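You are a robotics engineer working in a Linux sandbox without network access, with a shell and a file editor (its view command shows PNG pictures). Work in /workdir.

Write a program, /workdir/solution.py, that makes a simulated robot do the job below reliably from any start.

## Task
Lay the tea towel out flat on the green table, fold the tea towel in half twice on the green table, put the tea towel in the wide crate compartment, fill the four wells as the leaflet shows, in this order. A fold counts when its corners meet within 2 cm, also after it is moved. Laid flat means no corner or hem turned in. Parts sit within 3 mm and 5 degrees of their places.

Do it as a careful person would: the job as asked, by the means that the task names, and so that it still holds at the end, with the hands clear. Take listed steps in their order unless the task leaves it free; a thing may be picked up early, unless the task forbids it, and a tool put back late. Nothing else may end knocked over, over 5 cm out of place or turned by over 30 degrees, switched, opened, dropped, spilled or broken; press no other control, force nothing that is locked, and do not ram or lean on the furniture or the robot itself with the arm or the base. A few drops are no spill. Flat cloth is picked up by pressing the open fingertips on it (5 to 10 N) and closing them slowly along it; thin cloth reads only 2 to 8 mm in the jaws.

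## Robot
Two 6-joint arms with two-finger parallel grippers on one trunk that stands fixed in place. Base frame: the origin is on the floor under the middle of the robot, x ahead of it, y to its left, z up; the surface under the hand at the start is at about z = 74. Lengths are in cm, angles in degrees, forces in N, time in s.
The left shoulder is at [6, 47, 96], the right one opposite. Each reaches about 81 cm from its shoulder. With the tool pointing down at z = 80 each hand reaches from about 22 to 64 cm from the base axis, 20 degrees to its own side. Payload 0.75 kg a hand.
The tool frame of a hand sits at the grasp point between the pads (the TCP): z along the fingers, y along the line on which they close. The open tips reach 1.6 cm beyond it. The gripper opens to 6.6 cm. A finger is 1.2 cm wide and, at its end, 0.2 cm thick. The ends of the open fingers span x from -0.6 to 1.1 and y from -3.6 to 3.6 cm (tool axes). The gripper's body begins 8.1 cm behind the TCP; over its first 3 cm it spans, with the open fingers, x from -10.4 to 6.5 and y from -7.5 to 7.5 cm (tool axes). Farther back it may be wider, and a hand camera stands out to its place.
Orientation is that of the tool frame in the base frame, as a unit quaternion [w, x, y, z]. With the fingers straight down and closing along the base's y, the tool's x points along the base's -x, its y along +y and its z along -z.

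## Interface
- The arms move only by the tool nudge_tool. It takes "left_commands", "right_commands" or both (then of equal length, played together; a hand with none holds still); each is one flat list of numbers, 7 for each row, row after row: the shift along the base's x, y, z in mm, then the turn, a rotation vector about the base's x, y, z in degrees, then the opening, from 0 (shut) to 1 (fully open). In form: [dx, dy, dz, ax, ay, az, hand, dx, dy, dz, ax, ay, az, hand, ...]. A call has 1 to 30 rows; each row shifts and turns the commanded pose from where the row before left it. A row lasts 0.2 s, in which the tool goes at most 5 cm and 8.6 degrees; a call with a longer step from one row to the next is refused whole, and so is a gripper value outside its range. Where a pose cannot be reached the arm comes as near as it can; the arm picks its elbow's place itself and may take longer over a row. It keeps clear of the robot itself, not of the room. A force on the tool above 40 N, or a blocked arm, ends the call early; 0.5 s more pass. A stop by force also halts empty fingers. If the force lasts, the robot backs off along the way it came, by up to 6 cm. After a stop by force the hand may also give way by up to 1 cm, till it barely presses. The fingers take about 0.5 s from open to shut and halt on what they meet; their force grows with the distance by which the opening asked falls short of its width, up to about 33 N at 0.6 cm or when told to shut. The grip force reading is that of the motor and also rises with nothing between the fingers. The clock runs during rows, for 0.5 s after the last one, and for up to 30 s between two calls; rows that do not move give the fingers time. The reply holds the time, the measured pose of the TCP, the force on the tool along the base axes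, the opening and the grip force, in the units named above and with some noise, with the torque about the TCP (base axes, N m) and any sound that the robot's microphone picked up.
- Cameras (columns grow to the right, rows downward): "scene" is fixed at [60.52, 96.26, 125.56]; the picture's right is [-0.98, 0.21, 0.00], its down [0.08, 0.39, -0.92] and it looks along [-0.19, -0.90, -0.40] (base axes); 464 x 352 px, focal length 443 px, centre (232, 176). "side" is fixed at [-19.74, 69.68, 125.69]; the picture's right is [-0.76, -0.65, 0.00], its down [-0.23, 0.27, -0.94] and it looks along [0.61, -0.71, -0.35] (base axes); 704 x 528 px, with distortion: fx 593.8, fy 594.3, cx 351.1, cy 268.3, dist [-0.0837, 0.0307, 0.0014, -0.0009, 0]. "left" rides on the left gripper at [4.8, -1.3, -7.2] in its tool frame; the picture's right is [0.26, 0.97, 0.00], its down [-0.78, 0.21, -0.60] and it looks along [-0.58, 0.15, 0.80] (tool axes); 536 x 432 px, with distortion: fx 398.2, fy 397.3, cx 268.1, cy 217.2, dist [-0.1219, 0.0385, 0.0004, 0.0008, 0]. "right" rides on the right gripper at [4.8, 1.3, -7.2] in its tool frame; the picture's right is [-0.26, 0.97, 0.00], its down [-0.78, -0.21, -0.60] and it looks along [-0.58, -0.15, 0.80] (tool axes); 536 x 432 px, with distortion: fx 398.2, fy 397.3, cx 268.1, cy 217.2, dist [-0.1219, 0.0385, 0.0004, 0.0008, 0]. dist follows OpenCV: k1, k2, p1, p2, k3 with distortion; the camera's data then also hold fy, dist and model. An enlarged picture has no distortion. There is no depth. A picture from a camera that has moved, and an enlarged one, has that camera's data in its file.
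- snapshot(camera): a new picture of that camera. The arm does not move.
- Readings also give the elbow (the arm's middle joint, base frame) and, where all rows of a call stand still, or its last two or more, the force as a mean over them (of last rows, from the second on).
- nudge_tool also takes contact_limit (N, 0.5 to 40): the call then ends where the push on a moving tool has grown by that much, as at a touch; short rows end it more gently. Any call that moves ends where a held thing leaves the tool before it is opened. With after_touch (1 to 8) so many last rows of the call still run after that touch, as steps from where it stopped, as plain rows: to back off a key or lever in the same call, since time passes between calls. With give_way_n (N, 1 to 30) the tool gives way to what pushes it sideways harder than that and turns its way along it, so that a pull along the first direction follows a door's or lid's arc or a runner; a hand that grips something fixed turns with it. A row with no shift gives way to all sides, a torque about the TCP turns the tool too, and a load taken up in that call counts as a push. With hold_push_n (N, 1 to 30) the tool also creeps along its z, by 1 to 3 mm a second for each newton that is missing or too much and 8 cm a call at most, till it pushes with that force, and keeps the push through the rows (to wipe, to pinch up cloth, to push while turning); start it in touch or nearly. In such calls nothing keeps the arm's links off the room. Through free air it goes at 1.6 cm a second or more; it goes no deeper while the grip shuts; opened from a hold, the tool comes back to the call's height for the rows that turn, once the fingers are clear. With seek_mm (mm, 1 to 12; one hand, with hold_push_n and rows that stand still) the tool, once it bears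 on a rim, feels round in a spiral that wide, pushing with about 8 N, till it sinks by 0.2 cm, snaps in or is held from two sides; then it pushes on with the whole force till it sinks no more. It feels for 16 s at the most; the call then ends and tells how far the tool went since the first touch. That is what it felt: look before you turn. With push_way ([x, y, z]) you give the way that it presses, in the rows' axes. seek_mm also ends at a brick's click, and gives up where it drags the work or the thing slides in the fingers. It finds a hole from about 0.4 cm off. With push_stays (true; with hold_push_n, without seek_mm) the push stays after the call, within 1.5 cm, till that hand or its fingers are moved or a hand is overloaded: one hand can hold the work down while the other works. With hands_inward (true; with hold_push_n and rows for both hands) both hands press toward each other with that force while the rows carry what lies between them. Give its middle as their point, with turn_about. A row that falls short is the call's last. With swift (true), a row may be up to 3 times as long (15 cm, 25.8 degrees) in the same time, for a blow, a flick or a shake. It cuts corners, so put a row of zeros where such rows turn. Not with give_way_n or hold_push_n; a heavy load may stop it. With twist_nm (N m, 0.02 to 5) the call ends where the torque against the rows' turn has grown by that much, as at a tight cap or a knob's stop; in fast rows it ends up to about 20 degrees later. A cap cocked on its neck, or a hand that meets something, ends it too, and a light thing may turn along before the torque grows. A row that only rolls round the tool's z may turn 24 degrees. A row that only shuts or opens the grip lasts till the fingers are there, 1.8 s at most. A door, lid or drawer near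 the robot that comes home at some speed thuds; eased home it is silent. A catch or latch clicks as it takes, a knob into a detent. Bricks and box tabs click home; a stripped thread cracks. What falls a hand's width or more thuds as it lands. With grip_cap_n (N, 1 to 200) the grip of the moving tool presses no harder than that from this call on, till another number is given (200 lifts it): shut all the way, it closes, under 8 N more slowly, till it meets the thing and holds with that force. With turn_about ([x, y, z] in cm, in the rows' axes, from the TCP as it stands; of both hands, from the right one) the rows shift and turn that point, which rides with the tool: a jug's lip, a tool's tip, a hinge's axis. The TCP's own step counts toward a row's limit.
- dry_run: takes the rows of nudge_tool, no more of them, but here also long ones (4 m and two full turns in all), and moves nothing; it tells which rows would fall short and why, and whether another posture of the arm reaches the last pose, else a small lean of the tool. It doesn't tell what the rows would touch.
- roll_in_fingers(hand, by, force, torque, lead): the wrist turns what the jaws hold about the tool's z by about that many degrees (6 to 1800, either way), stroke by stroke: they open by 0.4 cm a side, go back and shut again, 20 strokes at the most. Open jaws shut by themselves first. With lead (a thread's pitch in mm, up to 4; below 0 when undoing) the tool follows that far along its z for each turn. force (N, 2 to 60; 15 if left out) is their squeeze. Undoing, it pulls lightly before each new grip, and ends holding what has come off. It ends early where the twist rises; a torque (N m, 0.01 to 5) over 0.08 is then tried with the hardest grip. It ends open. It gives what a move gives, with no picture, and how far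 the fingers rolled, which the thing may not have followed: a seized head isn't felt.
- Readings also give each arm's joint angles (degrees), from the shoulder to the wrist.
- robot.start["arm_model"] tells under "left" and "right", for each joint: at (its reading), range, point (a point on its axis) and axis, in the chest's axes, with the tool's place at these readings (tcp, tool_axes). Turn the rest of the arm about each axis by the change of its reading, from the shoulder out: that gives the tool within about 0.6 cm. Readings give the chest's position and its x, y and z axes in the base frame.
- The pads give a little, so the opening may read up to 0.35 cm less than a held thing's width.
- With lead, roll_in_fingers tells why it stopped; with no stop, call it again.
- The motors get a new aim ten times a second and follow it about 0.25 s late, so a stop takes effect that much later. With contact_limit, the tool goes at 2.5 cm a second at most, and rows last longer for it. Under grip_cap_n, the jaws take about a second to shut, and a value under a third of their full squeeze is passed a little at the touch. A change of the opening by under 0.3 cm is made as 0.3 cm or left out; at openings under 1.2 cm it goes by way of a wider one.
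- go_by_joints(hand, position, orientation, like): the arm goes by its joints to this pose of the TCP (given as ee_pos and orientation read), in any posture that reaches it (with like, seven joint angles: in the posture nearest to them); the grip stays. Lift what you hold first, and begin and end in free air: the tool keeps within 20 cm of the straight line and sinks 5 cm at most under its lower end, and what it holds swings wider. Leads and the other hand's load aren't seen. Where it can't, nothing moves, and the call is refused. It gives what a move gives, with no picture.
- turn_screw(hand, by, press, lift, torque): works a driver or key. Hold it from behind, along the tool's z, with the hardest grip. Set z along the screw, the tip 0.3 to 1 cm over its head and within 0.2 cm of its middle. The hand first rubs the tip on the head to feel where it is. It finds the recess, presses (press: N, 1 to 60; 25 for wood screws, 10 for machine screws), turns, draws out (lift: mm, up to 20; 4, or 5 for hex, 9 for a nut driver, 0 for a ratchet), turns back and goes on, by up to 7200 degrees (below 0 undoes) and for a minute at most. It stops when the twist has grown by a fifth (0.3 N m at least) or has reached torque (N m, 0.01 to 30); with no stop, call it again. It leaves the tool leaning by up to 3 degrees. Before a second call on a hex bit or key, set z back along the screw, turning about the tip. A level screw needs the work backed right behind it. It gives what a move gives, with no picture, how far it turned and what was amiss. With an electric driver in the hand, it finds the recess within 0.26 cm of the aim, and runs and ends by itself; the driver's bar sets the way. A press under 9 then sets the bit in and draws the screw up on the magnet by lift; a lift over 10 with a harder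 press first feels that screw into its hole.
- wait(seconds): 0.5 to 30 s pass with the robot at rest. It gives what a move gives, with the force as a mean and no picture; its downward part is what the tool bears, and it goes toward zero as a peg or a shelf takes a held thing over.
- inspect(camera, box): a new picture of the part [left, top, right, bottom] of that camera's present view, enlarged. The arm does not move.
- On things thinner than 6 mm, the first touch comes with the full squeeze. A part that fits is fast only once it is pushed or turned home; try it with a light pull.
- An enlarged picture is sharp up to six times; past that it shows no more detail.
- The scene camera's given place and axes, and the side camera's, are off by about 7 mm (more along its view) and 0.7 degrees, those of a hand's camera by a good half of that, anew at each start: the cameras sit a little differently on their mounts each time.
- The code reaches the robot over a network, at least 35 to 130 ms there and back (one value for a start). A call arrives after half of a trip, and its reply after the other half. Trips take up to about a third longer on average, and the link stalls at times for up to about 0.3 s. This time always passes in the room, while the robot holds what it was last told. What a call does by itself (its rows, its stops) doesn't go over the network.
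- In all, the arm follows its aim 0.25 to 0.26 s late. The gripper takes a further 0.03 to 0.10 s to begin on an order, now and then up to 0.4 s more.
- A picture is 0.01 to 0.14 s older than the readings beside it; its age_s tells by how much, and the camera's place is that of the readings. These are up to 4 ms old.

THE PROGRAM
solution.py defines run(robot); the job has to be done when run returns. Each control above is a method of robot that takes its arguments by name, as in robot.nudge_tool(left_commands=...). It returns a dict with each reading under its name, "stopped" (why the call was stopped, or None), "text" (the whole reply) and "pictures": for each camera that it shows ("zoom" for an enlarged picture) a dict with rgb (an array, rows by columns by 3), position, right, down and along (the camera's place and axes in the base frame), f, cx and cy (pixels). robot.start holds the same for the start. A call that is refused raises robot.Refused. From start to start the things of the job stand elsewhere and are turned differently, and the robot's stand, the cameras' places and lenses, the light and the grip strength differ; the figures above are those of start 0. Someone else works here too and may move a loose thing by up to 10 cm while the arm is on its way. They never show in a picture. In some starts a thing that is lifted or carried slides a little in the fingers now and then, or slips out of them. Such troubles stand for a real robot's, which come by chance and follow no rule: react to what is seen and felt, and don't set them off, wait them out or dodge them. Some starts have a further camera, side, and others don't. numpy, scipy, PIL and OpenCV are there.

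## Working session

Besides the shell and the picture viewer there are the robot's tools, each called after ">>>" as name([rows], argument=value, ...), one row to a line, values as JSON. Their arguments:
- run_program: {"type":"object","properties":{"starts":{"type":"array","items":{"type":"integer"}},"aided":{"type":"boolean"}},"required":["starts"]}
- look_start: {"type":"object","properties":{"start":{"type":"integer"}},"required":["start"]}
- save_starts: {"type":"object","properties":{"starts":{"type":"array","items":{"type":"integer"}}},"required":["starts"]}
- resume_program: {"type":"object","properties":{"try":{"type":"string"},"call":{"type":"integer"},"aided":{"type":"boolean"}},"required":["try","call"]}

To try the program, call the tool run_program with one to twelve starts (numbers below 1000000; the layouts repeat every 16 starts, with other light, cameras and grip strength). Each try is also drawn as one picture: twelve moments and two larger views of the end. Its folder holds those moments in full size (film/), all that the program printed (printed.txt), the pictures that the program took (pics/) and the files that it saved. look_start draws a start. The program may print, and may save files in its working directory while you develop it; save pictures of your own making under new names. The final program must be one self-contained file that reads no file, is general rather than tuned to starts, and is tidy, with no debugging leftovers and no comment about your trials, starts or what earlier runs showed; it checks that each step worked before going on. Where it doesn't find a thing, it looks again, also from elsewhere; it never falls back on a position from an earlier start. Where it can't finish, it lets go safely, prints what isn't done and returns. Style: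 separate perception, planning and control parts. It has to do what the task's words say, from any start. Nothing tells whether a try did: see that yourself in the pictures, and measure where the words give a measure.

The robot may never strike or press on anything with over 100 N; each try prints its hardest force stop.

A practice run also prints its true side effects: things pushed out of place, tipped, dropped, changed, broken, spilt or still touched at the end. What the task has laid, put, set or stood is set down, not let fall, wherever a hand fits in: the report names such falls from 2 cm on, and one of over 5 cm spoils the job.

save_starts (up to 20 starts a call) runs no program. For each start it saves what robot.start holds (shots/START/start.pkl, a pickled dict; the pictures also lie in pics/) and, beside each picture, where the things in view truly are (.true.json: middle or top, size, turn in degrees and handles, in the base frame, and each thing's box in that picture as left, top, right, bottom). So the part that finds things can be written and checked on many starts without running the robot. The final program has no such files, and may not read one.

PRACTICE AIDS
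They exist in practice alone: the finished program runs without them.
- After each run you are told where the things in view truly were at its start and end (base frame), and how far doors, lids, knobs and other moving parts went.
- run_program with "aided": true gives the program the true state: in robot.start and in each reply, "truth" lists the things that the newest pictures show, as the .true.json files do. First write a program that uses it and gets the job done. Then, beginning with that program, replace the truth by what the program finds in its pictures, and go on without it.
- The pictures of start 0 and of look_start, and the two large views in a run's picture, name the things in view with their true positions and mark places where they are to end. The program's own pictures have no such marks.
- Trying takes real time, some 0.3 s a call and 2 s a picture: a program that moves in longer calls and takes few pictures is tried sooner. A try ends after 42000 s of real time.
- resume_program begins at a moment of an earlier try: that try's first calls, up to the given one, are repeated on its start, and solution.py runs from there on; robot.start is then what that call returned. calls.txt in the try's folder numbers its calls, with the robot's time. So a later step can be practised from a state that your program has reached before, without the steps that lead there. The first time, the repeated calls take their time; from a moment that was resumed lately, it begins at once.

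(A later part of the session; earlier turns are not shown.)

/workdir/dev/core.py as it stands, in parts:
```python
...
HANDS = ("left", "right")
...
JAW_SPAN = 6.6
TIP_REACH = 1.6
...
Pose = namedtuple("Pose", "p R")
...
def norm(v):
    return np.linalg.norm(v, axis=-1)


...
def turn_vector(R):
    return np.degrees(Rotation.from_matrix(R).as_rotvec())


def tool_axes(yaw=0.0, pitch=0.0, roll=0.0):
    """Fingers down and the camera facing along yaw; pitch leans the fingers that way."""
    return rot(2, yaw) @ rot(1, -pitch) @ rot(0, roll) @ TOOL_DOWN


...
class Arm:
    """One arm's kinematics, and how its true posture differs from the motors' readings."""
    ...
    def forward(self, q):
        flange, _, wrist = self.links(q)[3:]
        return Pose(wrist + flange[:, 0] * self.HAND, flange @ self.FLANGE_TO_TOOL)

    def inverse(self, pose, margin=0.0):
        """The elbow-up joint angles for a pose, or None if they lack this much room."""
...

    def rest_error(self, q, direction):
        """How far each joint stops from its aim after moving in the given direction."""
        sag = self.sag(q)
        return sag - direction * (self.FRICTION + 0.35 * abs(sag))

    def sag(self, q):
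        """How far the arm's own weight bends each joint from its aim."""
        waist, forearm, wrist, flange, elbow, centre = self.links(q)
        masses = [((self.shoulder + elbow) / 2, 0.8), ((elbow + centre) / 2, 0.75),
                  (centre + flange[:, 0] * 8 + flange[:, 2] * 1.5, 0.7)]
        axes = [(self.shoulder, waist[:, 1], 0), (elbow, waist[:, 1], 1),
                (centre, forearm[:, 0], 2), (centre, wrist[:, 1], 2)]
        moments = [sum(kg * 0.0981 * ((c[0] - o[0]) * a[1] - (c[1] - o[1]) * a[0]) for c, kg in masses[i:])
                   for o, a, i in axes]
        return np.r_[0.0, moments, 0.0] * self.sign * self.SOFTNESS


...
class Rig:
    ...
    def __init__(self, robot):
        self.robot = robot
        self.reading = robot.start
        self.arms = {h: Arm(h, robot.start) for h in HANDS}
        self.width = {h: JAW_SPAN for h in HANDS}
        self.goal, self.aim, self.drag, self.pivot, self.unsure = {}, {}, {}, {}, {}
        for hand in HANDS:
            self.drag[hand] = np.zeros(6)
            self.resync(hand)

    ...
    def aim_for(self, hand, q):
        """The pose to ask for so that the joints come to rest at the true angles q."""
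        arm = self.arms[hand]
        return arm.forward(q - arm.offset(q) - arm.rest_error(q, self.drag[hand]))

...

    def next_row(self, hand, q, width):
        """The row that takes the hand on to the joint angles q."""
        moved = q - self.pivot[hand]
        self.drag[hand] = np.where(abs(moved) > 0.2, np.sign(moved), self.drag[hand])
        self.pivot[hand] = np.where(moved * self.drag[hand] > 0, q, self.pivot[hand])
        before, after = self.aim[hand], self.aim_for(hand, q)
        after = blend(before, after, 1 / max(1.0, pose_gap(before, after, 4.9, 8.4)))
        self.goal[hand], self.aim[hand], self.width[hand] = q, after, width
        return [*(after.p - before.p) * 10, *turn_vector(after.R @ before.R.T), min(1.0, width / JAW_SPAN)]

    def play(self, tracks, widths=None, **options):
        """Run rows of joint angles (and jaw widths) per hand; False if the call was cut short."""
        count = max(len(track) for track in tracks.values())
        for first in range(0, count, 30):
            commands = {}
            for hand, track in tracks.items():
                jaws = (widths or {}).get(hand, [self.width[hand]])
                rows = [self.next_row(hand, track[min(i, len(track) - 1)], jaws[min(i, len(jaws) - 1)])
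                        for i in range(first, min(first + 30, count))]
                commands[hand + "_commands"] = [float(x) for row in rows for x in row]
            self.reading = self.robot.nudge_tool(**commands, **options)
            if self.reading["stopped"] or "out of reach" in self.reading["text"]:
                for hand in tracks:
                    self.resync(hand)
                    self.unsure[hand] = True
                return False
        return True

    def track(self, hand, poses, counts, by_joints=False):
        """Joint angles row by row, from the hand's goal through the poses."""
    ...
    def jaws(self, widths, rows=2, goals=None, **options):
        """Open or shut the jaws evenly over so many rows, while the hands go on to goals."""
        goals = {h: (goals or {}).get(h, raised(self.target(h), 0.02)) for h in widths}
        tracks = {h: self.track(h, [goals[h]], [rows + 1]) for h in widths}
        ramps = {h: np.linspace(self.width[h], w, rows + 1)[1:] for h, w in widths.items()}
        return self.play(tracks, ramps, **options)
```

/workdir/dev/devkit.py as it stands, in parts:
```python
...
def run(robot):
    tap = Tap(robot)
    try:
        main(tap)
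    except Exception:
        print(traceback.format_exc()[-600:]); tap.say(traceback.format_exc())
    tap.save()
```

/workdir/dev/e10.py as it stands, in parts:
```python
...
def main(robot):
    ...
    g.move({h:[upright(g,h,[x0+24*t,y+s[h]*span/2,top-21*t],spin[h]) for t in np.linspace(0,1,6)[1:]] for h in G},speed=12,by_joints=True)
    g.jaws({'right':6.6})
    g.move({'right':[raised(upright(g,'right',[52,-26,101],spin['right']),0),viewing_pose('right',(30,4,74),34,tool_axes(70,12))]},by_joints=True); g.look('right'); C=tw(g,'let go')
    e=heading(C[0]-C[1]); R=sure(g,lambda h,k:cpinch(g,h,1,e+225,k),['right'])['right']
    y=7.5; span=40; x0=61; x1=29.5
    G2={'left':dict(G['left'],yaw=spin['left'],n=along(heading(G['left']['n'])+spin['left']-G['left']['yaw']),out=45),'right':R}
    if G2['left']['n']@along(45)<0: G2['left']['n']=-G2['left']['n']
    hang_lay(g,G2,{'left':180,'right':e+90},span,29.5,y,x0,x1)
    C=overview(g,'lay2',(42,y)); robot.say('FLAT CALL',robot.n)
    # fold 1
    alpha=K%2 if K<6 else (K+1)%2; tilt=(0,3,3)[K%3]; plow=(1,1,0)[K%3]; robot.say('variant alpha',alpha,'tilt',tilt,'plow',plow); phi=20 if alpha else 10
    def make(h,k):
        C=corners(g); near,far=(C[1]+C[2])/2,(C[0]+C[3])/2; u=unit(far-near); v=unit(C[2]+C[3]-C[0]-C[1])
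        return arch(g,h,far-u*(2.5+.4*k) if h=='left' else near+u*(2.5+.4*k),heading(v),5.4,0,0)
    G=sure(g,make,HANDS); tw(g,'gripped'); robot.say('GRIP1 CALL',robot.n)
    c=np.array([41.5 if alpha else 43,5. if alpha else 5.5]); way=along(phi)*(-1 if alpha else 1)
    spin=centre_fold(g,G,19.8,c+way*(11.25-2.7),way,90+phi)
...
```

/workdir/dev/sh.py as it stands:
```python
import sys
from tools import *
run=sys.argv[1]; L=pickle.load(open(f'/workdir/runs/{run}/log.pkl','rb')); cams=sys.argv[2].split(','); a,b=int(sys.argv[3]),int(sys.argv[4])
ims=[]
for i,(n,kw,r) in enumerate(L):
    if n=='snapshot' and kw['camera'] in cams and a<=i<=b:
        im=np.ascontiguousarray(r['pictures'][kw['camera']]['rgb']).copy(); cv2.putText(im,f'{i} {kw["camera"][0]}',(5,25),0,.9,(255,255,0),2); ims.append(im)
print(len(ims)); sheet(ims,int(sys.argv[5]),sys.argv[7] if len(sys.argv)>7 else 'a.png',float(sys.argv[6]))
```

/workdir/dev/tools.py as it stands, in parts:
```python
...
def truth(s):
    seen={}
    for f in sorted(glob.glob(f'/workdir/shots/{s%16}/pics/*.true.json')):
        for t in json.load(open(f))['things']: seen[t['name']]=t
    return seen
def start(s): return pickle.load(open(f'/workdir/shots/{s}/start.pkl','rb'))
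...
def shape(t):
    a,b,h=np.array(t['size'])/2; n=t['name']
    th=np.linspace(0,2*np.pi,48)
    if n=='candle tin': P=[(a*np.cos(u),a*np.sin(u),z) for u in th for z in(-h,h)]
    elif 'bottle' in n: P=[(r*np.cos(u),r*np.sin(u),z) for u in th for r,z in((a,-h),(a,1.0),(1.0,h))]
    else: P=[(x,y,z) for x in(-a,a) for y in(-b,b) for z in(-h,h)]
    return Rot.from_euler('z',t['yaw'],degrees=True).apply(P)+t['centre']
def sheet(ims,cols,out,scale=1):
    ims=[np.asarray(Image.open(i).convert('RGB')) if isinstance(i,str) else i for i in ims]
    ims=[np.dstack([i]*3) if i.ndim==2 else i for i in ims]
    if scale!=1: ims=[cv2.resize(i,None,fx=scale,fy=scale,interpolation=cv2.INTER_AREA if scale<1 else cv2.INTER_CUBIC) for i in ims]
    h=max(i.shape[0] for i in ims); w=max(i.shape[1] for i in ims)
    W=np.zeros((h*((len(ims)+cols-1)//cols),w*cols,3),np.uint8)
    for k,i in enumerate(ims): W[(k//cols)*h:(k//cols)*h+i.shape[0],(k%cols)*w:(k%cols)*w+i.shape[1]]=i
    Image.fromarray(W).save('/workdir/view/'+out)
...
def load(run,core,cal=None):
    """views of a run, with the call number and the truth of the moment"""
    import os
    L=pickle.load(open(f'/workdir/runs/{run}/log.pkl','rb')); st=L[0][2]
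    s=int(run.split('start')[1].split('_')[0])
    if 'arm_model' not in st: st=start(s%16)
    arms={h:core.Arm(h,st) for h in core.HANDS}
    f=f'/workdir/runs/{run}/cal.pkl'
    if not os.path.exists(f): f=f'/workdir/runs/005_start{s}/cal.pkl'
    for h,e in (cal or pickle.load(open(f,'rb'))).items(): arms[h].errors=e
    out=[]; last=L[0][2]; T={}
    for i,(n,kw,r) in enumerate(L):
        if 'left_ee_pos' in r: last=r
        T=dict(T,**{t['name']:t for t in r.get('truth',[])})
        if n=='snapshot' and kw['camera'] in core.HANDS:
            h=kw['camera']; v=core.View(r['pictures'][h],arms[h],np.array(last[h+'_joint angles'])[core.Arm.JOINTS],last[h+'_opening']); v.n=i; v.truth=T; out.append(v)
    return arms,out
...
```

```bash
cd /workdir/dev && python3 sh.py 012_start19 left,right,scene,side 86 170 6 0.55
```

```text
36
```

View /workdir/view/a.png

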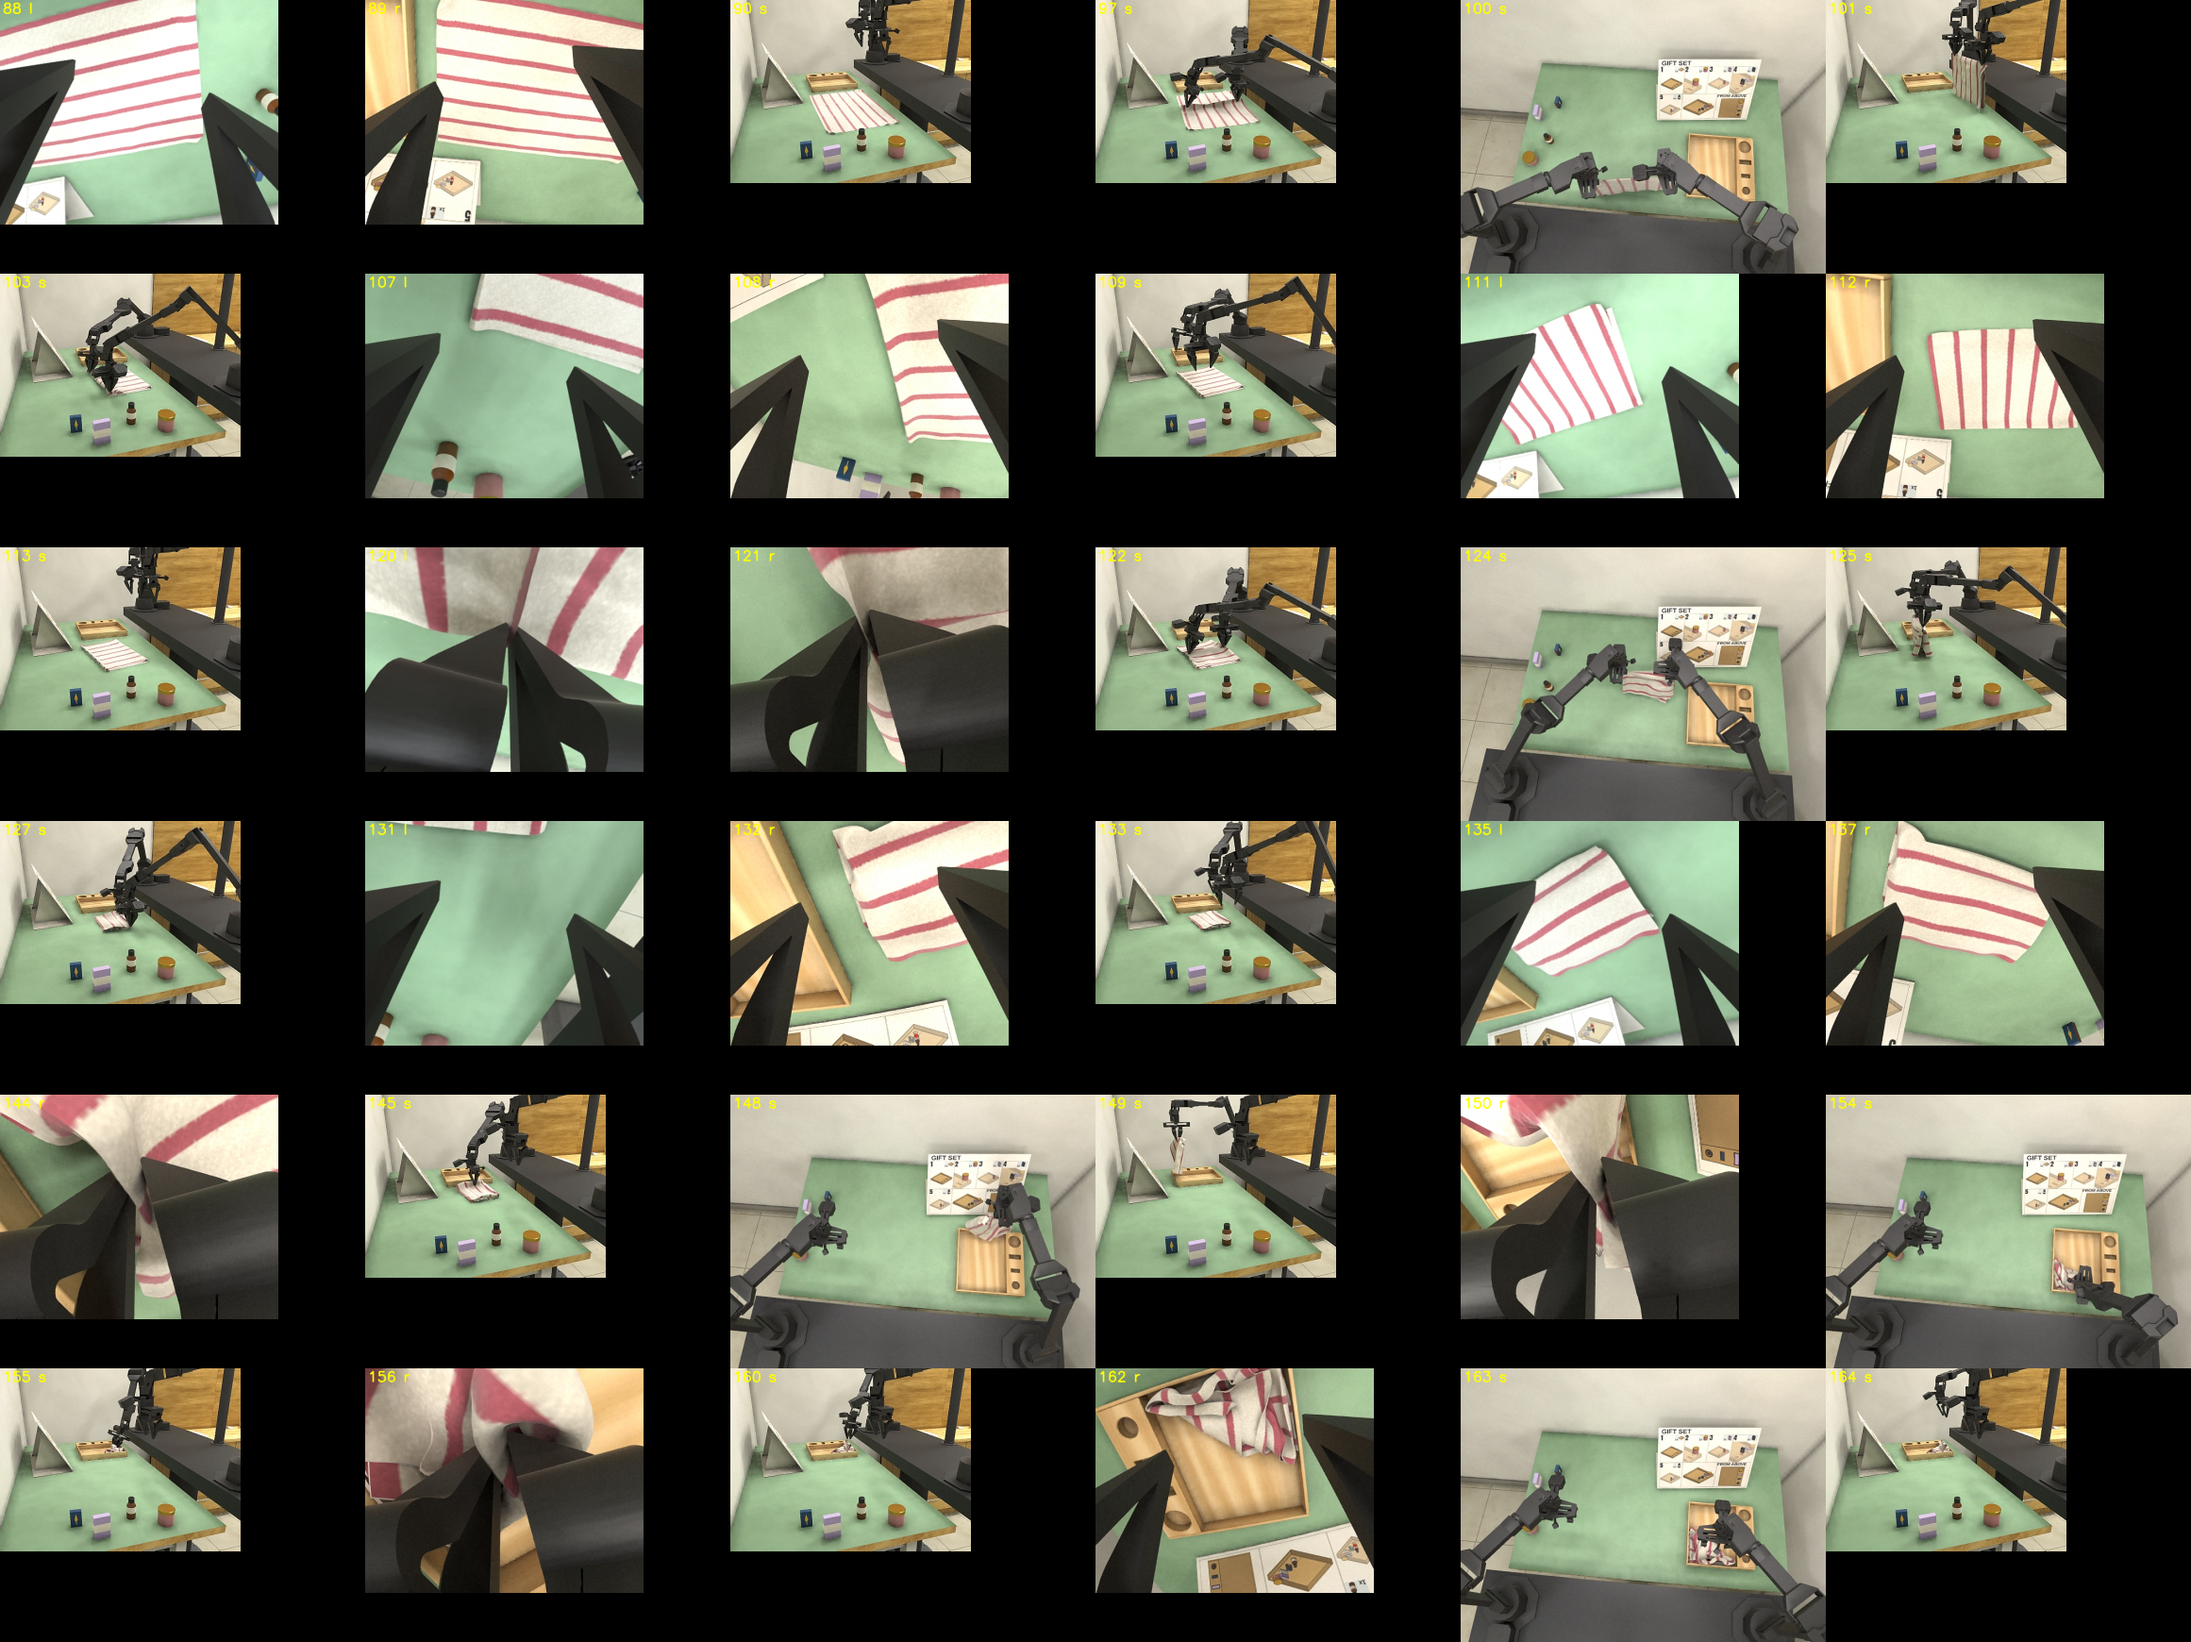

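```bash
cd /workdir/dev && cat > crop.py <<'E'
import sys
from tools import *
# usage: crop.py out cols scale run:call:x0,y0,x1,y1 ...
ims=[]; logs={}
for a in sys.argv[4:]:
    p=a.split(':'); run=p[0]
    if run not in logs: logs[run]=pickle.load(open(f'/workdir/runs/{run}/log.pkl','rb'))
    n,kw,r=logs[run][int(p[1])]; im=np.ascontiguousarray(list(r['pictures'].values())[0]['rgb'])
    if len(p)>2: x0,y0,x1,y1=map(int,p[2].split(',')); im=im[y0:y1,x0:x1]
    k=float(sys.argv[3])/im.shape[1]; im=cv2.resize(im,None,fx=k,fy=k,interpolation=cv2.INTER_CUBIC); cv2.putText(im,run[9:]+':'+p[1],(5,25),0,.8,(255,255,0),2); ims.append(im)
sheet(ims,int(sys.argv[2]),sys.argv[1])
E
python3 crop.py a.png 4 480 012_start19:124:250,150,480,380 012_start19:125:100,70,280,250 012_start19:137 012_start19:145:100,70,280,250 012_start19:148:420,150,650,380 012_start19:149:80,10,260,190 012_start19:154:420,200,650,430 012_start19:162; sed -n '/GRIP3 CALL/,$p' ../runs/012_start35/dev.txt | cut -c1-200; sed -n '150,156p' ../runs/012_start19/calls.txt | cut -c1-300
```

```text
[136 226s 1225r] GRIP3 CALL 136
[140 234s 1303r] hang3 open 0.08 top 102.6 [[48.5, -33.2, 98.4], [50.2, -38.1, 94.6], [49.6, -38.1, 93.6], [52.5, -31.9, 99.7]]
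[146 254s 1559r] held3 open 0.09 top 80.1 [[32.5, -28.5, 77.3], [28.9, -26.5, 78.0], [28.2, -28.0, 79.8], [32.9, -31.5, 76.5]]
[151 266s 1698r] MOVED open 0.16 top 81.2 [[37.9, -30.5, 77.0], [37.3, -26.0, 77.3], [28.3, -22.4, 78.1], [35.5, -31.5, 78.8]]
[151 266s 1698r] GAP3 [[ 3.15 -2.9 ]
 [ 2.55  1.6 ]
 [-6.45  5.2 ]
 [ 0.75 -3.9 ]]
[155 270s 1713r] end open 0.16 top 81.2 [[37.9, -30.5, 77.0], [37.4, -26.0, 77.2], [28.3, -22.4, 78.1], [35.5, -31.5, 78.8]]
150 263.2 s snapshot
151 269.9 s nudge_tool
152 276.5 s nudge_tool
153 282.9 s nudge_tool
154 283.0 s snapshot
155 283.1 s snapshot
156 283.1 s snapshot
```

View /workdir/view/a.png

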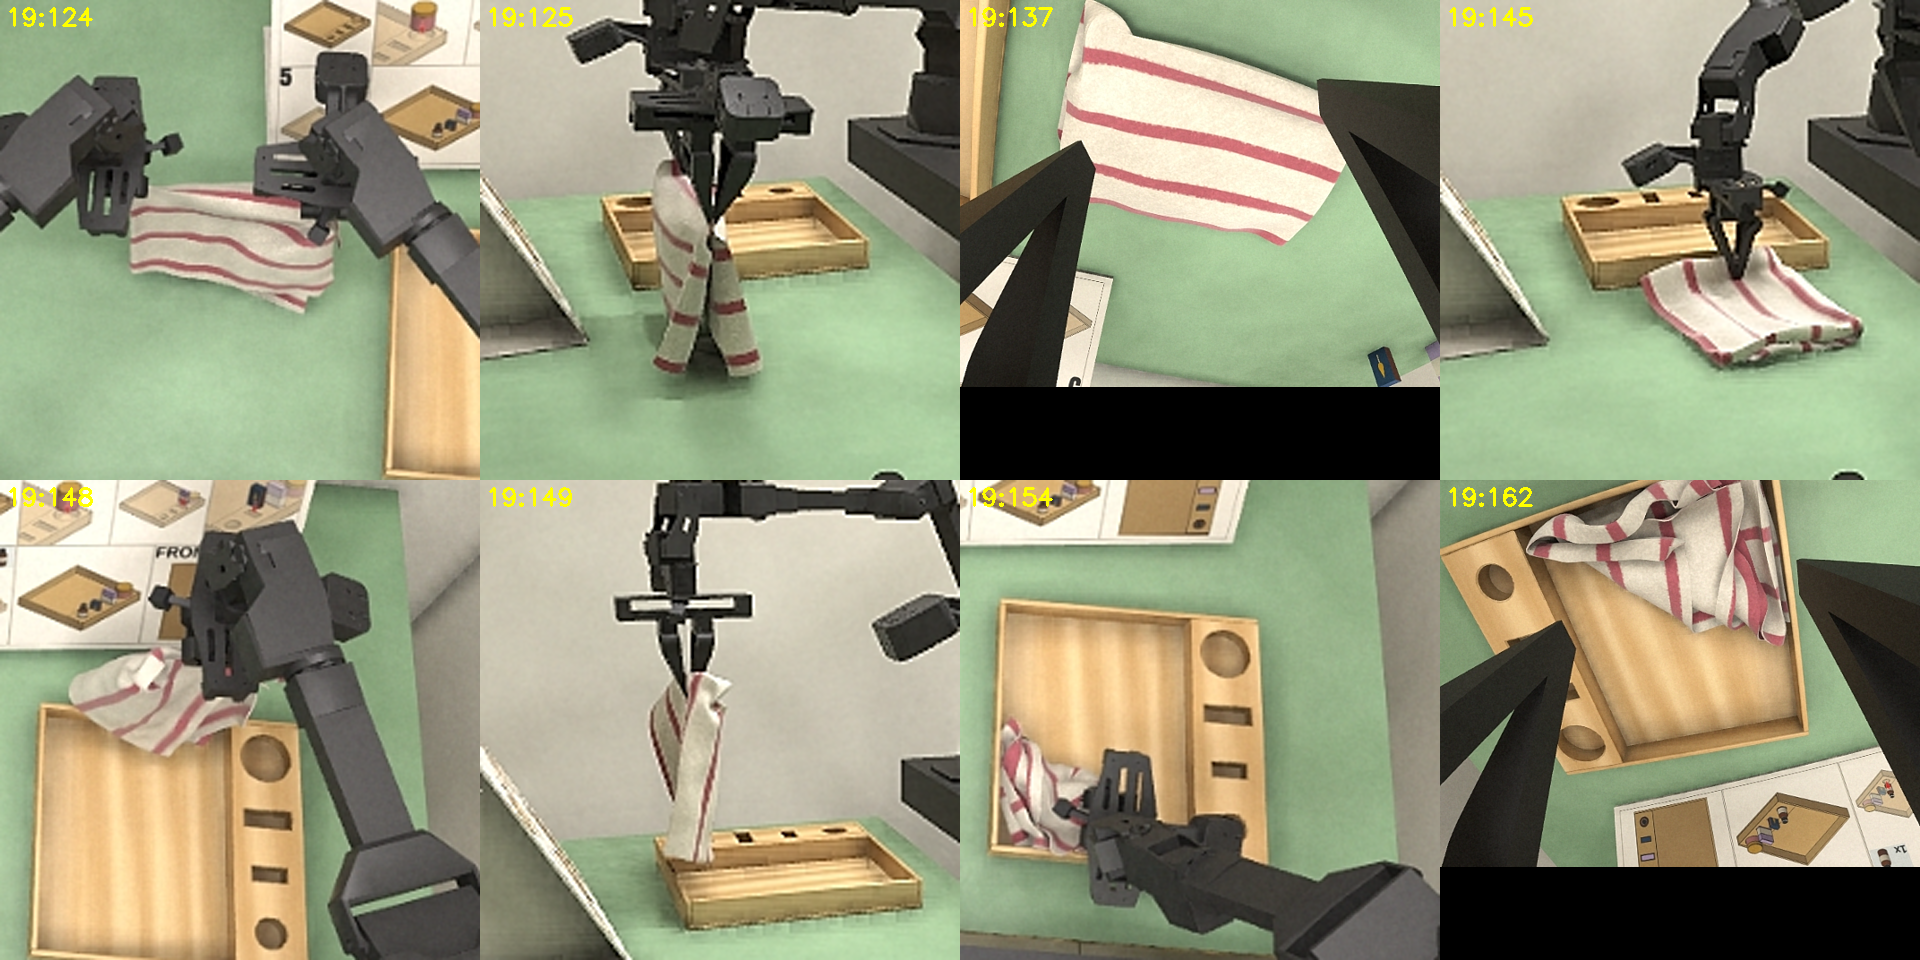

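```bash
cd /workdir/dev && python3 - <<'E'
from tools import *
L=pickle.load(open('/workdir/runs/012_start19/log.pkl','rb'))
for i in range(146,160):
    n,kw,r=L[i]
    if n=='nudge_tool': print(i,len(kw['right_commands'])//7,r['right_ee_pos'],r['right_joint angles'])
E
which gcc cc g++ clang tcc; python3 -c "import numba" ; pip list 2>/dev/null | head -30
```

```text
146 30 [52.8, -31.17, 99.89] [18.1, 29.4, 0.0, 59.4, 1.5, 92.7, 108.8]
147 1 [52.8, -31.18, 99.88] [18.1, 29.4, 0.0, 59.4, 1.5, 92.7, 108.8]
151 30 [34.85, -31.81, 79.79] [37.2, 11.3, 0.0, 139.0, -51.2, 20.0, 112.7]
152 30 [34.33, -31.65, 78.35] [38.8, 13.9, 0.0, 141.1, -69.2, 18.0, -23.4]
153 29 [33.71, -31.59, 77.17] [38.6, 15.8, 0.0, 141.6, -72.8, 16.0, -159.6]
157 4 [33.76, -31.58, 77.31] [38.6, 15.6, 0.0, 141.6, -72.8, 16.1, -159.6]
158 30 [31.55, -31.81, 79.55] [41.4, 8.9, 0.0, 143.4, -50.7, 20.9, 48.1]
159 12 [30.56, -31.47, 84.19] [40.0, -0.1, 0.0, 138.6, -20.2, 34.2, 116.4]which: no gcc in (/usr/local/sbin:/usr/local/bin:/usr/sbin:/usr/bin:/sbin:/bin)
which: no cc in (/usr/local/sbin:/usr/local/bin:/usr/sbin:/usr/bin:/sbin:/bin)
which: no g++ in (/usr/local/sbin:/usr/local/bin:/usr/sbin:/usr/bin:/sbin:/bin)
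which: no clang in (/usr/local/sbin:/usr/local/bin:/usr/sbin:/usr/bin:/sbin:/bin)
which: no tcc in (/usr/local/sbin:/usr/local/bin:/usr/sbin:/usr/bin:/sbin:/bin)
Traceback (most recent call last):
  File "<string>", line 1, in <module>
    import numba
ModuleNotFoundError: No module named 'numba'
```

```bash
cd /workdir/dev && python3 - <<'E'
from tools import *
import re
for s in (3,5,19,21,35,37,51,53,67,69,83,85):
    t=open(f'/workdir/runs/012_start{s}/dev.txt').read(); a=t.index('FLAT CALL'); pre=t[:a]; t=t[a:]
    C=lambda tag,t=t,k=0:np.array(eval(re.findall(r'\] '+tag+r' open [^\[]*(\[\[.*\]\])',t)[k]))
    F=C('lay2',pre); g=C('gripped'); H=C('hung'); Ld=C('laid')
    u=t[:t.index('GRIP1')]
    e=[np.array(x.split(),float) for x in re.findall(r'touch . \[.*?\] err \[(.*?)\]',u)]
    hp=[np.array(x.split(),float) for x in re.findall(r'hung . \[(.*?)\]',t)[:2]]; v=(hp[0]-hp[1])[:2]; d=np.linalg.norm(v); v/=d
    lp=[np.array(x.split(),float) for x in re.findall(r'laid . \[(.*?)\]',t)[:2]]; v2=(lp[0]-lp[1])[:2]; v2/=np.linalg.norm(v2); w=np.array([v2[1],-v2[0]])
    print(s,'tries',u.count('TRY'),'terr',e[0][:2],e[1][:2],'span %.1f'%d,'| hung lat',np.array([(H[0]-H[3])[:2]@v,(H[1]-H[2])[:2]@v]),'z',H[:,2],'| laid lat',np.array([(Ld[0]-Ld[3])[:2]@v2,(Ld[1]-Ld[2])[:2]@v2]),'len',np.array([(Ld[0]-Ld[3])[:2]@w,(Ld[1]-Ld[2])[:2]@w]))
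    print('     flat',F[:,:2].ravel(),'moved',(g-F)[:,:2].ravel())
E
```

```text
3 tries 1 terr [0.07 0.02] [-0.16 -0.06] span 25.1 | hung lat [-1.59  0.08] z [75.4 77.1 74.7 76.4] | laid lat [-0.48 -0.98] len [-0.18  3.59]
     flat [ 58.1 -16.8  27.3 -15.   28.   28.6  58.8  28.3] moved [-0.7  1.2 -0.8  2.9  0.5 -1.5  0.6 -3.1]
5 tries 1 terr [ 0.19 -0.27] [0.04 0.02] span 26.3 | hung lat [0.52 1.1 ] z [74.2 76.9 75.9 75.5] | laid lat [3.16 1.73] len [1.87 0.51]
     flat [ 58.3 -15.9  27.5 -13.6  27.7  30.1  58.6  28.9] moved [-0.6  1.2 -0.6  2.4  1.  -1.4  1.  -2.8]
19 tries 1 terr [ 0.24 -0.37] [0.09 0.27] span 25.7 | hung lat [0.94 1.05] z [74.8 75.5 75.  75.6] | laid lat [1.39 0.96] len [1.44 0.97]
     flat [ 58.2 -15.6  27.2 -14.9  26.4  29.   56.6  29.4] moved [-0.8  0.6 -1.   2.4  1.2 -1.4  1.6 -3.6]
21 tries 1 terr [ 0.21 -0.17] [0.06 0.26] span 26.3 | hung lat [0.65 0.96] z [74.7 75.6 74.7 75.7] | laid lat [2.25 1.07] len [2.05 2.39]
     flat [ 58.1 -15.6  27.4 -13.6  27.9  30.6  58.   28.3] moved [-1.2  0.5 -1.4  2.9  1.6 -1.3  1.4 -3.6]
35 tries 1 terr [ 0.05 -0.12] [0.16 0.16] span 25.2 | hung lat [0.53 1.5 ] z [75.  76.2 75.9 76. ] | laid lat [1.67 2.42] len [0.29 1.24]
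     flat [ 58.7 -16.   27.7 -13.9  28.1  28.7  58.6  28.7] moved [-0.5  0.9 -0.4  1.9  0.4 -1.4  0.7 -3. ]
37 tries 2 terr [ 0.23 -0.02] [-0.16  0.25] span 25.8 | hung lat [1.64 3.39] z [76.1 76.5 75.7 75.3] | laid lat [4.46 3.18] len [2.97 0.61]
     flat [ 58.2 -15.6  27.4 -13.6  27.8  30.6  58.5  29.5] moved [-0.8  1.3 -0.9  2.9  3.  -2.7  2.6 -7.5]
51 tries 1 terr [ 0.45 -0.4 ] [-0.17 -0.07] span 25.2 | hung lat [0.44 2.53] z [74.4 76.2 75.2 75.2] | laid lat [2.32 1.97] len [2.36 0.73]
     flat [ 58.7 -15.2  30.9 -12.6  26.   29.4  56.8  29.9] moved [-1.1  1.2 -2.6  1.8  1.3 -0.8  1.6 -3.2]
53 tries 2 terr [ 0.19 -0.36] [0.21 0.23] span 24.8 | hung lat [3.06 4.03] z [76.5 75.6 75.6 74.3] | laid lat [4.76 3.55] len [ 3.04 -0.  ]
     flat [ 58.  -15.1  27.5 -13.5  27.4  30.4  58.   29.7] moved [-1.5  0.4 -2.   2.6  2.2 -2.1  1.9 -6.1]
67 tries 1 terr [-0.02 -0.18] [0.29 0.08] span 25.1 | hung lat [0.28 0.69] z [74.7 76.9 76.  75.5] | laid lat [2.3  1.53] len [2.5  1.07]
     flat [ 57.3 -16.9  26.9 -14.9  26.9  28.7  57.8  28.2] moved [-0.9  0.7 -1.1  2.8  1.5 -1.4  1.4 -3.5]
69 tries 1 terr [ 0.01 -0.17] [-0.02  0.22] span 23.1 | hung lat [-0.58  1.19] z [74.4 75.7 75.7 75.1] | laid lat [1.43 2.54] len [1.68 2.28]
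     flat [ 52.6 -14.3  28.3 -13.4  27.5  30.5  58.5  29.7] moved [-0.6  1.8 -0.5  2.3  0.7 -1.   0.6 -1.9]
83 tries 1 terr [ 0.11 -0.1 ] [ 0.11 -0.13] span 25.0 | hung lat [5.25 4.03] z [77.7 77.2 76.2 74.9] | laid lat [4.51 4.08] len [-3.51  0.16]
     flat [ 59.7 -15.2  28.8 -14.4  27.7  28.4  58.2  27.7] moved [ 0.8  3.7  0.4  2.8  0.4 -1.6  1.  -1.4]
85 tries 1 terr [ 0.22 -0.08] [-0.18  0.23] span 21.9 | hung lat [1.38 1.46] z [74.1 75.6 75.8 74.1] | laid lat [2.4  2.67] len [5.7  2.39]
     flat [ 55.  -14.6  28.2 -13.1  27.8  30.9  52.4  30.2] moved [-2.2  1.5 -1.1  2.5  0.7 -1.5  0.5 -1.6]
```

```bash
cd /workdir/dev && cat t8.py; cat fake.py; cat show.py; python3 - <<'E'
from tools import *
for s in range(16):
    T=truth(s); l=T.get('leaflet'); t=T['tea towel']
    print(s,'crate',T['gift crate']['centre'][:2] if 'gift crate' in T else None,'leaf',(l['centre'][:2],l['yaw']) if l else None,'towel',np.array(t['own_corners'])[:,:2].ravel(),[ (n.split()[-1][:3],*T[n]['centre'][:2]) for n in ('candle tin','wax melt bar','blue matchbox','small oil bottle') if n in T])
print(T['tea towel']); print(T['wide crate compartment'])
E
```

```text
from tools import *
import core
from core import *
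S=[0,1,2,3,4,5,8,9,12,13,14,15]
def chroma(v):
    f=v.smooth+4; c=np.log(f[...,[0,2]]/f[...,1:2])
    g=(c[...,0]<-.11)&(c[...,1]<-.08)&(f[...,1]>70)&(f[...,1]<250)
    t=np.median(c[g],0) if g.mean()>.02 else np.array([-.19,-.23])
    return c-t
ims=[]
for s in S:
    arms,V=load(f'005_start{s}',core); V=V[:20]
    hid={h:grown(np.percentile([v.smooth.max(2) for v in V if v.arm.hand==h],80,axis=0)<80,5) for h in HANDS}
    X,Y=np.meshgrid(np.arange(92,12,-.25),np.arange(62,-86,-.25),indexing='ij'); G=np.dstack([X,Y,X*0+74.1])
    free=np.zeros(X.shape); seen=np.zeros(X.shape); acc=np.zeros(X.shape+(3,)); W=np.zeros(X.shape)
    for v in V:
        c=chroma(v); tab=(c[...,0]<.085)&(abs(c[...,1])<.11)&(c[...,0]>-.15)&(v.smooth[...,1]>45)
        u=v.project(G).astype(np.float32); rm=lambda a:cv2.remap(a.astype(np.float32),u[...,0],u[...,1],cv2.INTER_LINEAR)
        ok=rm(~hid[v.arm.hand])>.99; t=rm(tab)*ok; free+=t; seen+=ok
        d=G-v.camera.p; w=ok*(-d[...,2]/norm(d))**30+1e-12*ok; acc+=rm(v.rgb)*w[...,None]; W+=w
    im=(acc/np.maximum(W,1e-20)[...,None]); m=(free>.6); im[m]=(40,90,40); im[seen==0]=(0,0,80)
    im=im.astype(np.uint8).copy()
    for x in range(20,91,10): cv2.line(im,(0,int((92-x)*4)),(8,int((92-x)*4)),(255,255,0))
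    for c in truth(s)['tea towel']['own_corners']: cv2.circle(im,(int((62-c[1])*4),int((92-c[0])*4)),3,(0,255,255))
    cv2.putText(im,str(s),(12,20),0,.7,(255,255,0),2); ims.append(im)
sheet(ims,3,'a.png')
"""kinematic stand-in for dry checks"""
import sys,pickle,numpy as np,importlib.util
from tools import start,truth,Rot
spec=importlib.util.spec_from_file_location('sol','/workdir/solution.py'); sol=importlib.util.module_from_spec(spec); spec.loader.exec_module(sol)
class Fake:
    Refused=RuntimeError
    def __init__(s,n):
        s.start=dict(start(n)); s.start['truth']=list(truth(n).values()); s.r=dict(s.start); s.g=sol.Rig(s); s.aim=dict(s.g.aim); s.t=0
    def nudge_tool(s,**kw):
        r=dict(s.r,stopped=None,text='',pictures={}); r.pop('arm_model',0); r.pop('truth',0)
        for h in sol.HANDS:
            rows=np.reshape(kw.get(h+'_commands',[]),(-1,7)); a=s.g.arms[h]
            for row in rows:
                assert sol.norm(row[:3])<=50 and sol.norm(row[3:6])<=8.6 and 0<=row[6]<=1,row
                s.aim[h]=sol.Pose(s.aim[h].p+row[:3]/10,sol.turn_matrix(row[3:6])@s.aim[h].R); q=a.inverse(s.aim[h],-12)
                assert q is not None,(h,s.aim[h])
                if ((q<a.low)|(q>a.high)).any(): print('limit',h,q)
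                F=a.sag(q)-a.rest_error(q,1); q=np.clip(np.array(r[h+'_joint angles'])[a.JOINTS],q+a.sag(q)-F,q+a.sag(q)+F); r[h+'_joint angles']=list(np.insert(q,2,0)); r[h+'_opening']=max(.2,row[6]*6.6)
                P=a.forward(q); r[h+'_ee_pos']=list(P.p); r[h+'_orientation']=list(np.roll(Rot.from_matrix(P.R).as_quat(),1))
            if len(rows): n=len(rows)
        s.t+=n*.2+.6; r['t']=s.t; s.r=r; return r
    def snapshot(s,camera): return dict(pictures={camera:s.start['pictures'][camera]})
import sys,re,glob
run=sys.argv[1]; pat=re.compile(sys.argv[2]); only=sys.argv[3].split(',') if len(sys.argv)>3 else None
for d in sorted(glob.glob(f'/workdir/runs/{run}_start*'),key=lambda d:int(d.split('start')[1].split('_')[0])):
    s=d.split('start')[1]
    if only and s not in only: continue
    print('==',s)
    for l in open(d+'/dev.txt').read().replace('\n ',' ').split('\n'):
        if pat.search(l): print(re.sub(r' +',' ',l.replace(', 74.1]',']').replace(', ',' '))[:int(sys.argv[4]) if len(sys.argv)>4 else 170])
0 crate [42.0, -44.0] leaf None towel [ 42.8   6.   51.4   5.   61.1   6.   52.5 -19.1] [('tin', 71.5, 28.7), ('bar', 50.0, 11.7), ('mat', 51.9, 35.8), ('bot', 39.9, 23.8)]
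1 crate [42.0, -49.0] leaf ([70.7, -44.4], -80.0) towel [ 36.3  -1.5  44.1  -1.4  51.6   3.2  53.2 -23.7] [('tin', 57.5, 0.9), ('bar', 54.2, 16.1), ('mat', 39.7, 16.6), ('bot', 34.4, 24.8)]
2 crate None leaf None towel [ 38.1  15.3  43.4   9.9  56.4   0.1  33.  -10.7] [('tin', 48.5, 20.3), ('bar', 69.0, 23.9), ('mat', 47.5, 49.8), ('bot', 30.1, 22.2)]
3 crate [42.0, -34.0] leaf None towel [ 34.   12.2  42.1  11.3  55.5  14.3  46.7 -12. ] [('tin', 43.8, 35.1), ('bar', 58.6, 25.3), ('mat', 29.1, 26.2), ('bot', 48.1, 42.6)]
4 crate [42.0, -44.0] leaf None towel [ 40.7   9.6  47.    5.1  60.6  -2.6  37.7 -12.9] [('tin', 64.4, 16.4), ('bar', 56.0, 16.8), ('mat', 50.8, 38.8), ('bot', 30.1, 7.4)]
5 crate None leaf None towel [38.  18.8 46.6 19.  59.8 20.1 50.5 -5.8] [('tin', 59.0, 48.4), ('bar', 28.0, 35.3), ('mat', 40.6, 21.9), ('bot', 34.4, 40.6)]
6 crate [42.0, -44.0] leaf None towel [ 38.7   3.1  44.6  -3.3  57.5  -8.8  32.8 -22.5] [('tin', 32.9, 11.3), ('bar', 48.1, 15.2), ('mat', 60.3, 23.0), ('bot', 54.2, 32.2)]
7 crate [42.0, -44.0] leaf None towel [46.1 12.2 52.5  6.7 59.   3.2 42.  -9.7] [('tin', 39.1, 13.1), ('bar', 36.2, 33.6), ('mat', 31.3, 22.7), ('bot', 69.1, 20.7)]
8 crate [47.0, -49.0] leaf ([78.4, -52.2], -88.0) towel [ 40.3   0.   48.1  -0.4  61.2   1.7  50.5 -23.9] [('tin', 47.1, 8.4), ('bar', 55.5, 18.0), ('mat', 30.5, 5.1), ('bot', 57.6, 25.7)]
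9 crate None leaf None towel [ 40.7   9.1  46.8   5.4  59.8   1.9  38.5 -13.9] [('tin', 51.6, 21.7), ('bar', 44.8, 36.0), ('mat', 31.3, 6.9), ('bot', 27.1, 30.3)]
10 crate [42.0, -44.0] leaf ([76.3, -41.7], -92.0) towel [ 44.2   4.8  53.2   3.2  62.9   4.   55.2 -19. ] [('tin', 47.9, 34.7), ('bar', 49.2, 20.3), ('mat', 60.8, 35.5), ('bot', 26.5, 8.3)]
11 crate None leaf None towel [ 39.    8.2  46.6   3.1  61.6   2.   45.6 -18.2] [('tin', 68.4, 16.6), ('bar', 49.0, 26.2), ('mat', 38.3, 23.4), ('bot', 23.5, 27.4)]
12 crate [42.0, -44.0] leaf None towel [ 37.9  11.3  46.4   8.8  58.3   9.3  50.7 -13.8] [('tin', 54.6, 25.7), ('bar', 31.8, 29.4), ('mat', 45.3, 36.6), ('bot', 40.1, 17.3)]
13 crate [47.0, -49.0] leaf None towel [ 42.2  -5.7  50.3  -7.8  63.3  -6.8  51.3 -31.2] [('tin', 60.8, 4.1), ('bar', 50.7, 18.4), ('mat', 30.3, 14.5), ('bot', 43.6, 35.8)]
14 crate [42.0, -54.0] leaf None towel [ 42.3  -4.9  49.4 -10.   59.2 -13.   40.  -28.4] [('tin', 41.5, 27.8), ('bar', 37.9, 5.7), ('mat', 49.1, 9.1), ('bot', 28.9, 15.4)]
15 crate [42.0, -44.0] leaf None towel [ 33.    2.9  43.7   3.4  57.9   8.6  47.9 -17.4] [('tin', 54.8, 38.6), ('bar', 32.0, 26.9), ('mat', 32.5, 8.1), ('bot', 50.0, 15.7)]
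{'name': 'tea towel', 'centre': [45.0, -0.8, 76.0], 'corners': [[33.0, 2.9, 74.1], [47.9, -17.4, 74.1], [59.3, 2.7, 74.8], [57.9, 8.6, 76.3]], 'top_z': 80.7, 'own_corners': [[33.0, 2.9, 74.1], [43.7, 3.4, 74.1], [57.9, 8.6, 76.3], [47.9, -17.4, 74.1]], 'lies_open': 0.29, 'box': [263, 201, 359, 306]}
{'name': 'wide crate compartment', 'top': [42.0, -40.5, 74.5], 'size': [20.4, 26.6], 'yaw': -90.0}
```

```bash
cd /workdir && python3 - <<'E'
import re
p='src/a_base.py'; s=open(p).read()
s=s.replace('''    def rest_error(self, q, direction):
        """How far each joint stops from its aim after moving in the given direction."""
        sag = self.sag(q)
''','''    def rest_error(self, q, direction, push=0.0):
        """How far each joint stops from its aim after moving in the given direction."""
        sag = self.sag(q, push)
''')
s=s.replace('''    def sag(self, q):
        """How far the arm's own weight bends each joint from its aim."""''','''    def sag(self, q, push=0.0):
        """How far each joint bends from its aim, with the fingertips pushing down by so many N."""''')
s=s.replace('''(centre + flange[:, 0] * 8 + flange[:, 2] * 1.5, 0.7)]''','''(centre + flange[:, 0] * 8 + flange[:, 2] * 1.5, 0.7),
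                  (centre + flange[:, 0] * (self.HAND + TIP_REACH), -push / 9.81)]''')
open(p,'w').write(s)
p='src/g_rig.py'; s=open(p).read()
s=s.replace('''        self.width = {h: JAW_SPAN for h in HANDS}
''','''        self.width = {h: JAW_SPAN for h in HANDS}
        self.push = {h: 0.0 for h in HANDS}
''')
s=s.replace("arm.rest_error(q, self.drag[hand]))","arm.rest_error(q, self.drag[hand], self.push[hand]))")
s=s.replace('''    def next_row(self, hand, q, width):
        """The row that takes the hand on to the joint angles q."""
''','''    def next_row(self, hand, q, width, push):
        """The row that takes the hand on to the joint angles q."""
        self.push[hand] = push
''')
s=s.replace('''    def play(self, tracks, widths=None, **options):
        """Run rows of joint angles (and jaw widths) per hand; False if the call was cut short."""''','''    def play(self, tracks, widths=None, pushes=None, **options):
        """Run rows of joint angles, jaw widths and downward pushes per hand; False if cut short."""''')
s=s.replace('''                jaws = (widths or {}).get(hand, [self.width[hand]])
                rows = [self.next_row(hand, track[min(i, len(track) - 1)], jaws[min(i, len(jaws) - 1)])
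''','''                columns = track, (widths or {}).get(hand, [self.width[hand]]), (pushes or {}).get(hand, [0.0])
                rows = [self.next_row(hand, *(column[min(i, len(column) - 1)] for column in columns))
''')
open(p,'w').write(s)
E
python3 - <<'E'
import sys; sys.path.insert(0,'/workdir/dev')
import subprocess; subprocess.run('cd /workdir; cat src/[a-y]_*.py > dev/core.py',shell=True)
from tools import *; from core import *
st=start(3)
for h,p in (('left',(54.9,6.5)),('right',(29.6,7.3)),('right',(41,-12)),('right',(34,-31))):
    a=Arm(h,st); P=Pose(np.array([*p,75.8]),tool_axes(0,18 if h=='left' else 0)); q=a.inverse(P,-3)
    d=a.sag(q,7)-a.sag(q); Q=a.forward(q+d); print(h,d,Q.p-P.p,turn_vector(Q.R@P.R.T))
E
```

```text
left [ 0.   -0.8  -0.4  -0.34 -0.28  0.  ] [ 0.47 -0.32  1.17] [-0.79 -1.29 -0.15]
right [ 0.   -0.75 -0.35  0.    0.    0.  ] [0.17 0.38 0.95] [ 1.   -0.44  0.  ]
right [ 0.   -0.62 -0.29 -0.    0.    0.  ] [0.29 0.29 0.67] [ 0.65 -0.65  0.  ]
right [ 0.   -0.41 -0.18  0.    0.    0.  ] [0.25 0.14 0.28] [ 0.29 -0.51 -0.  ]
```

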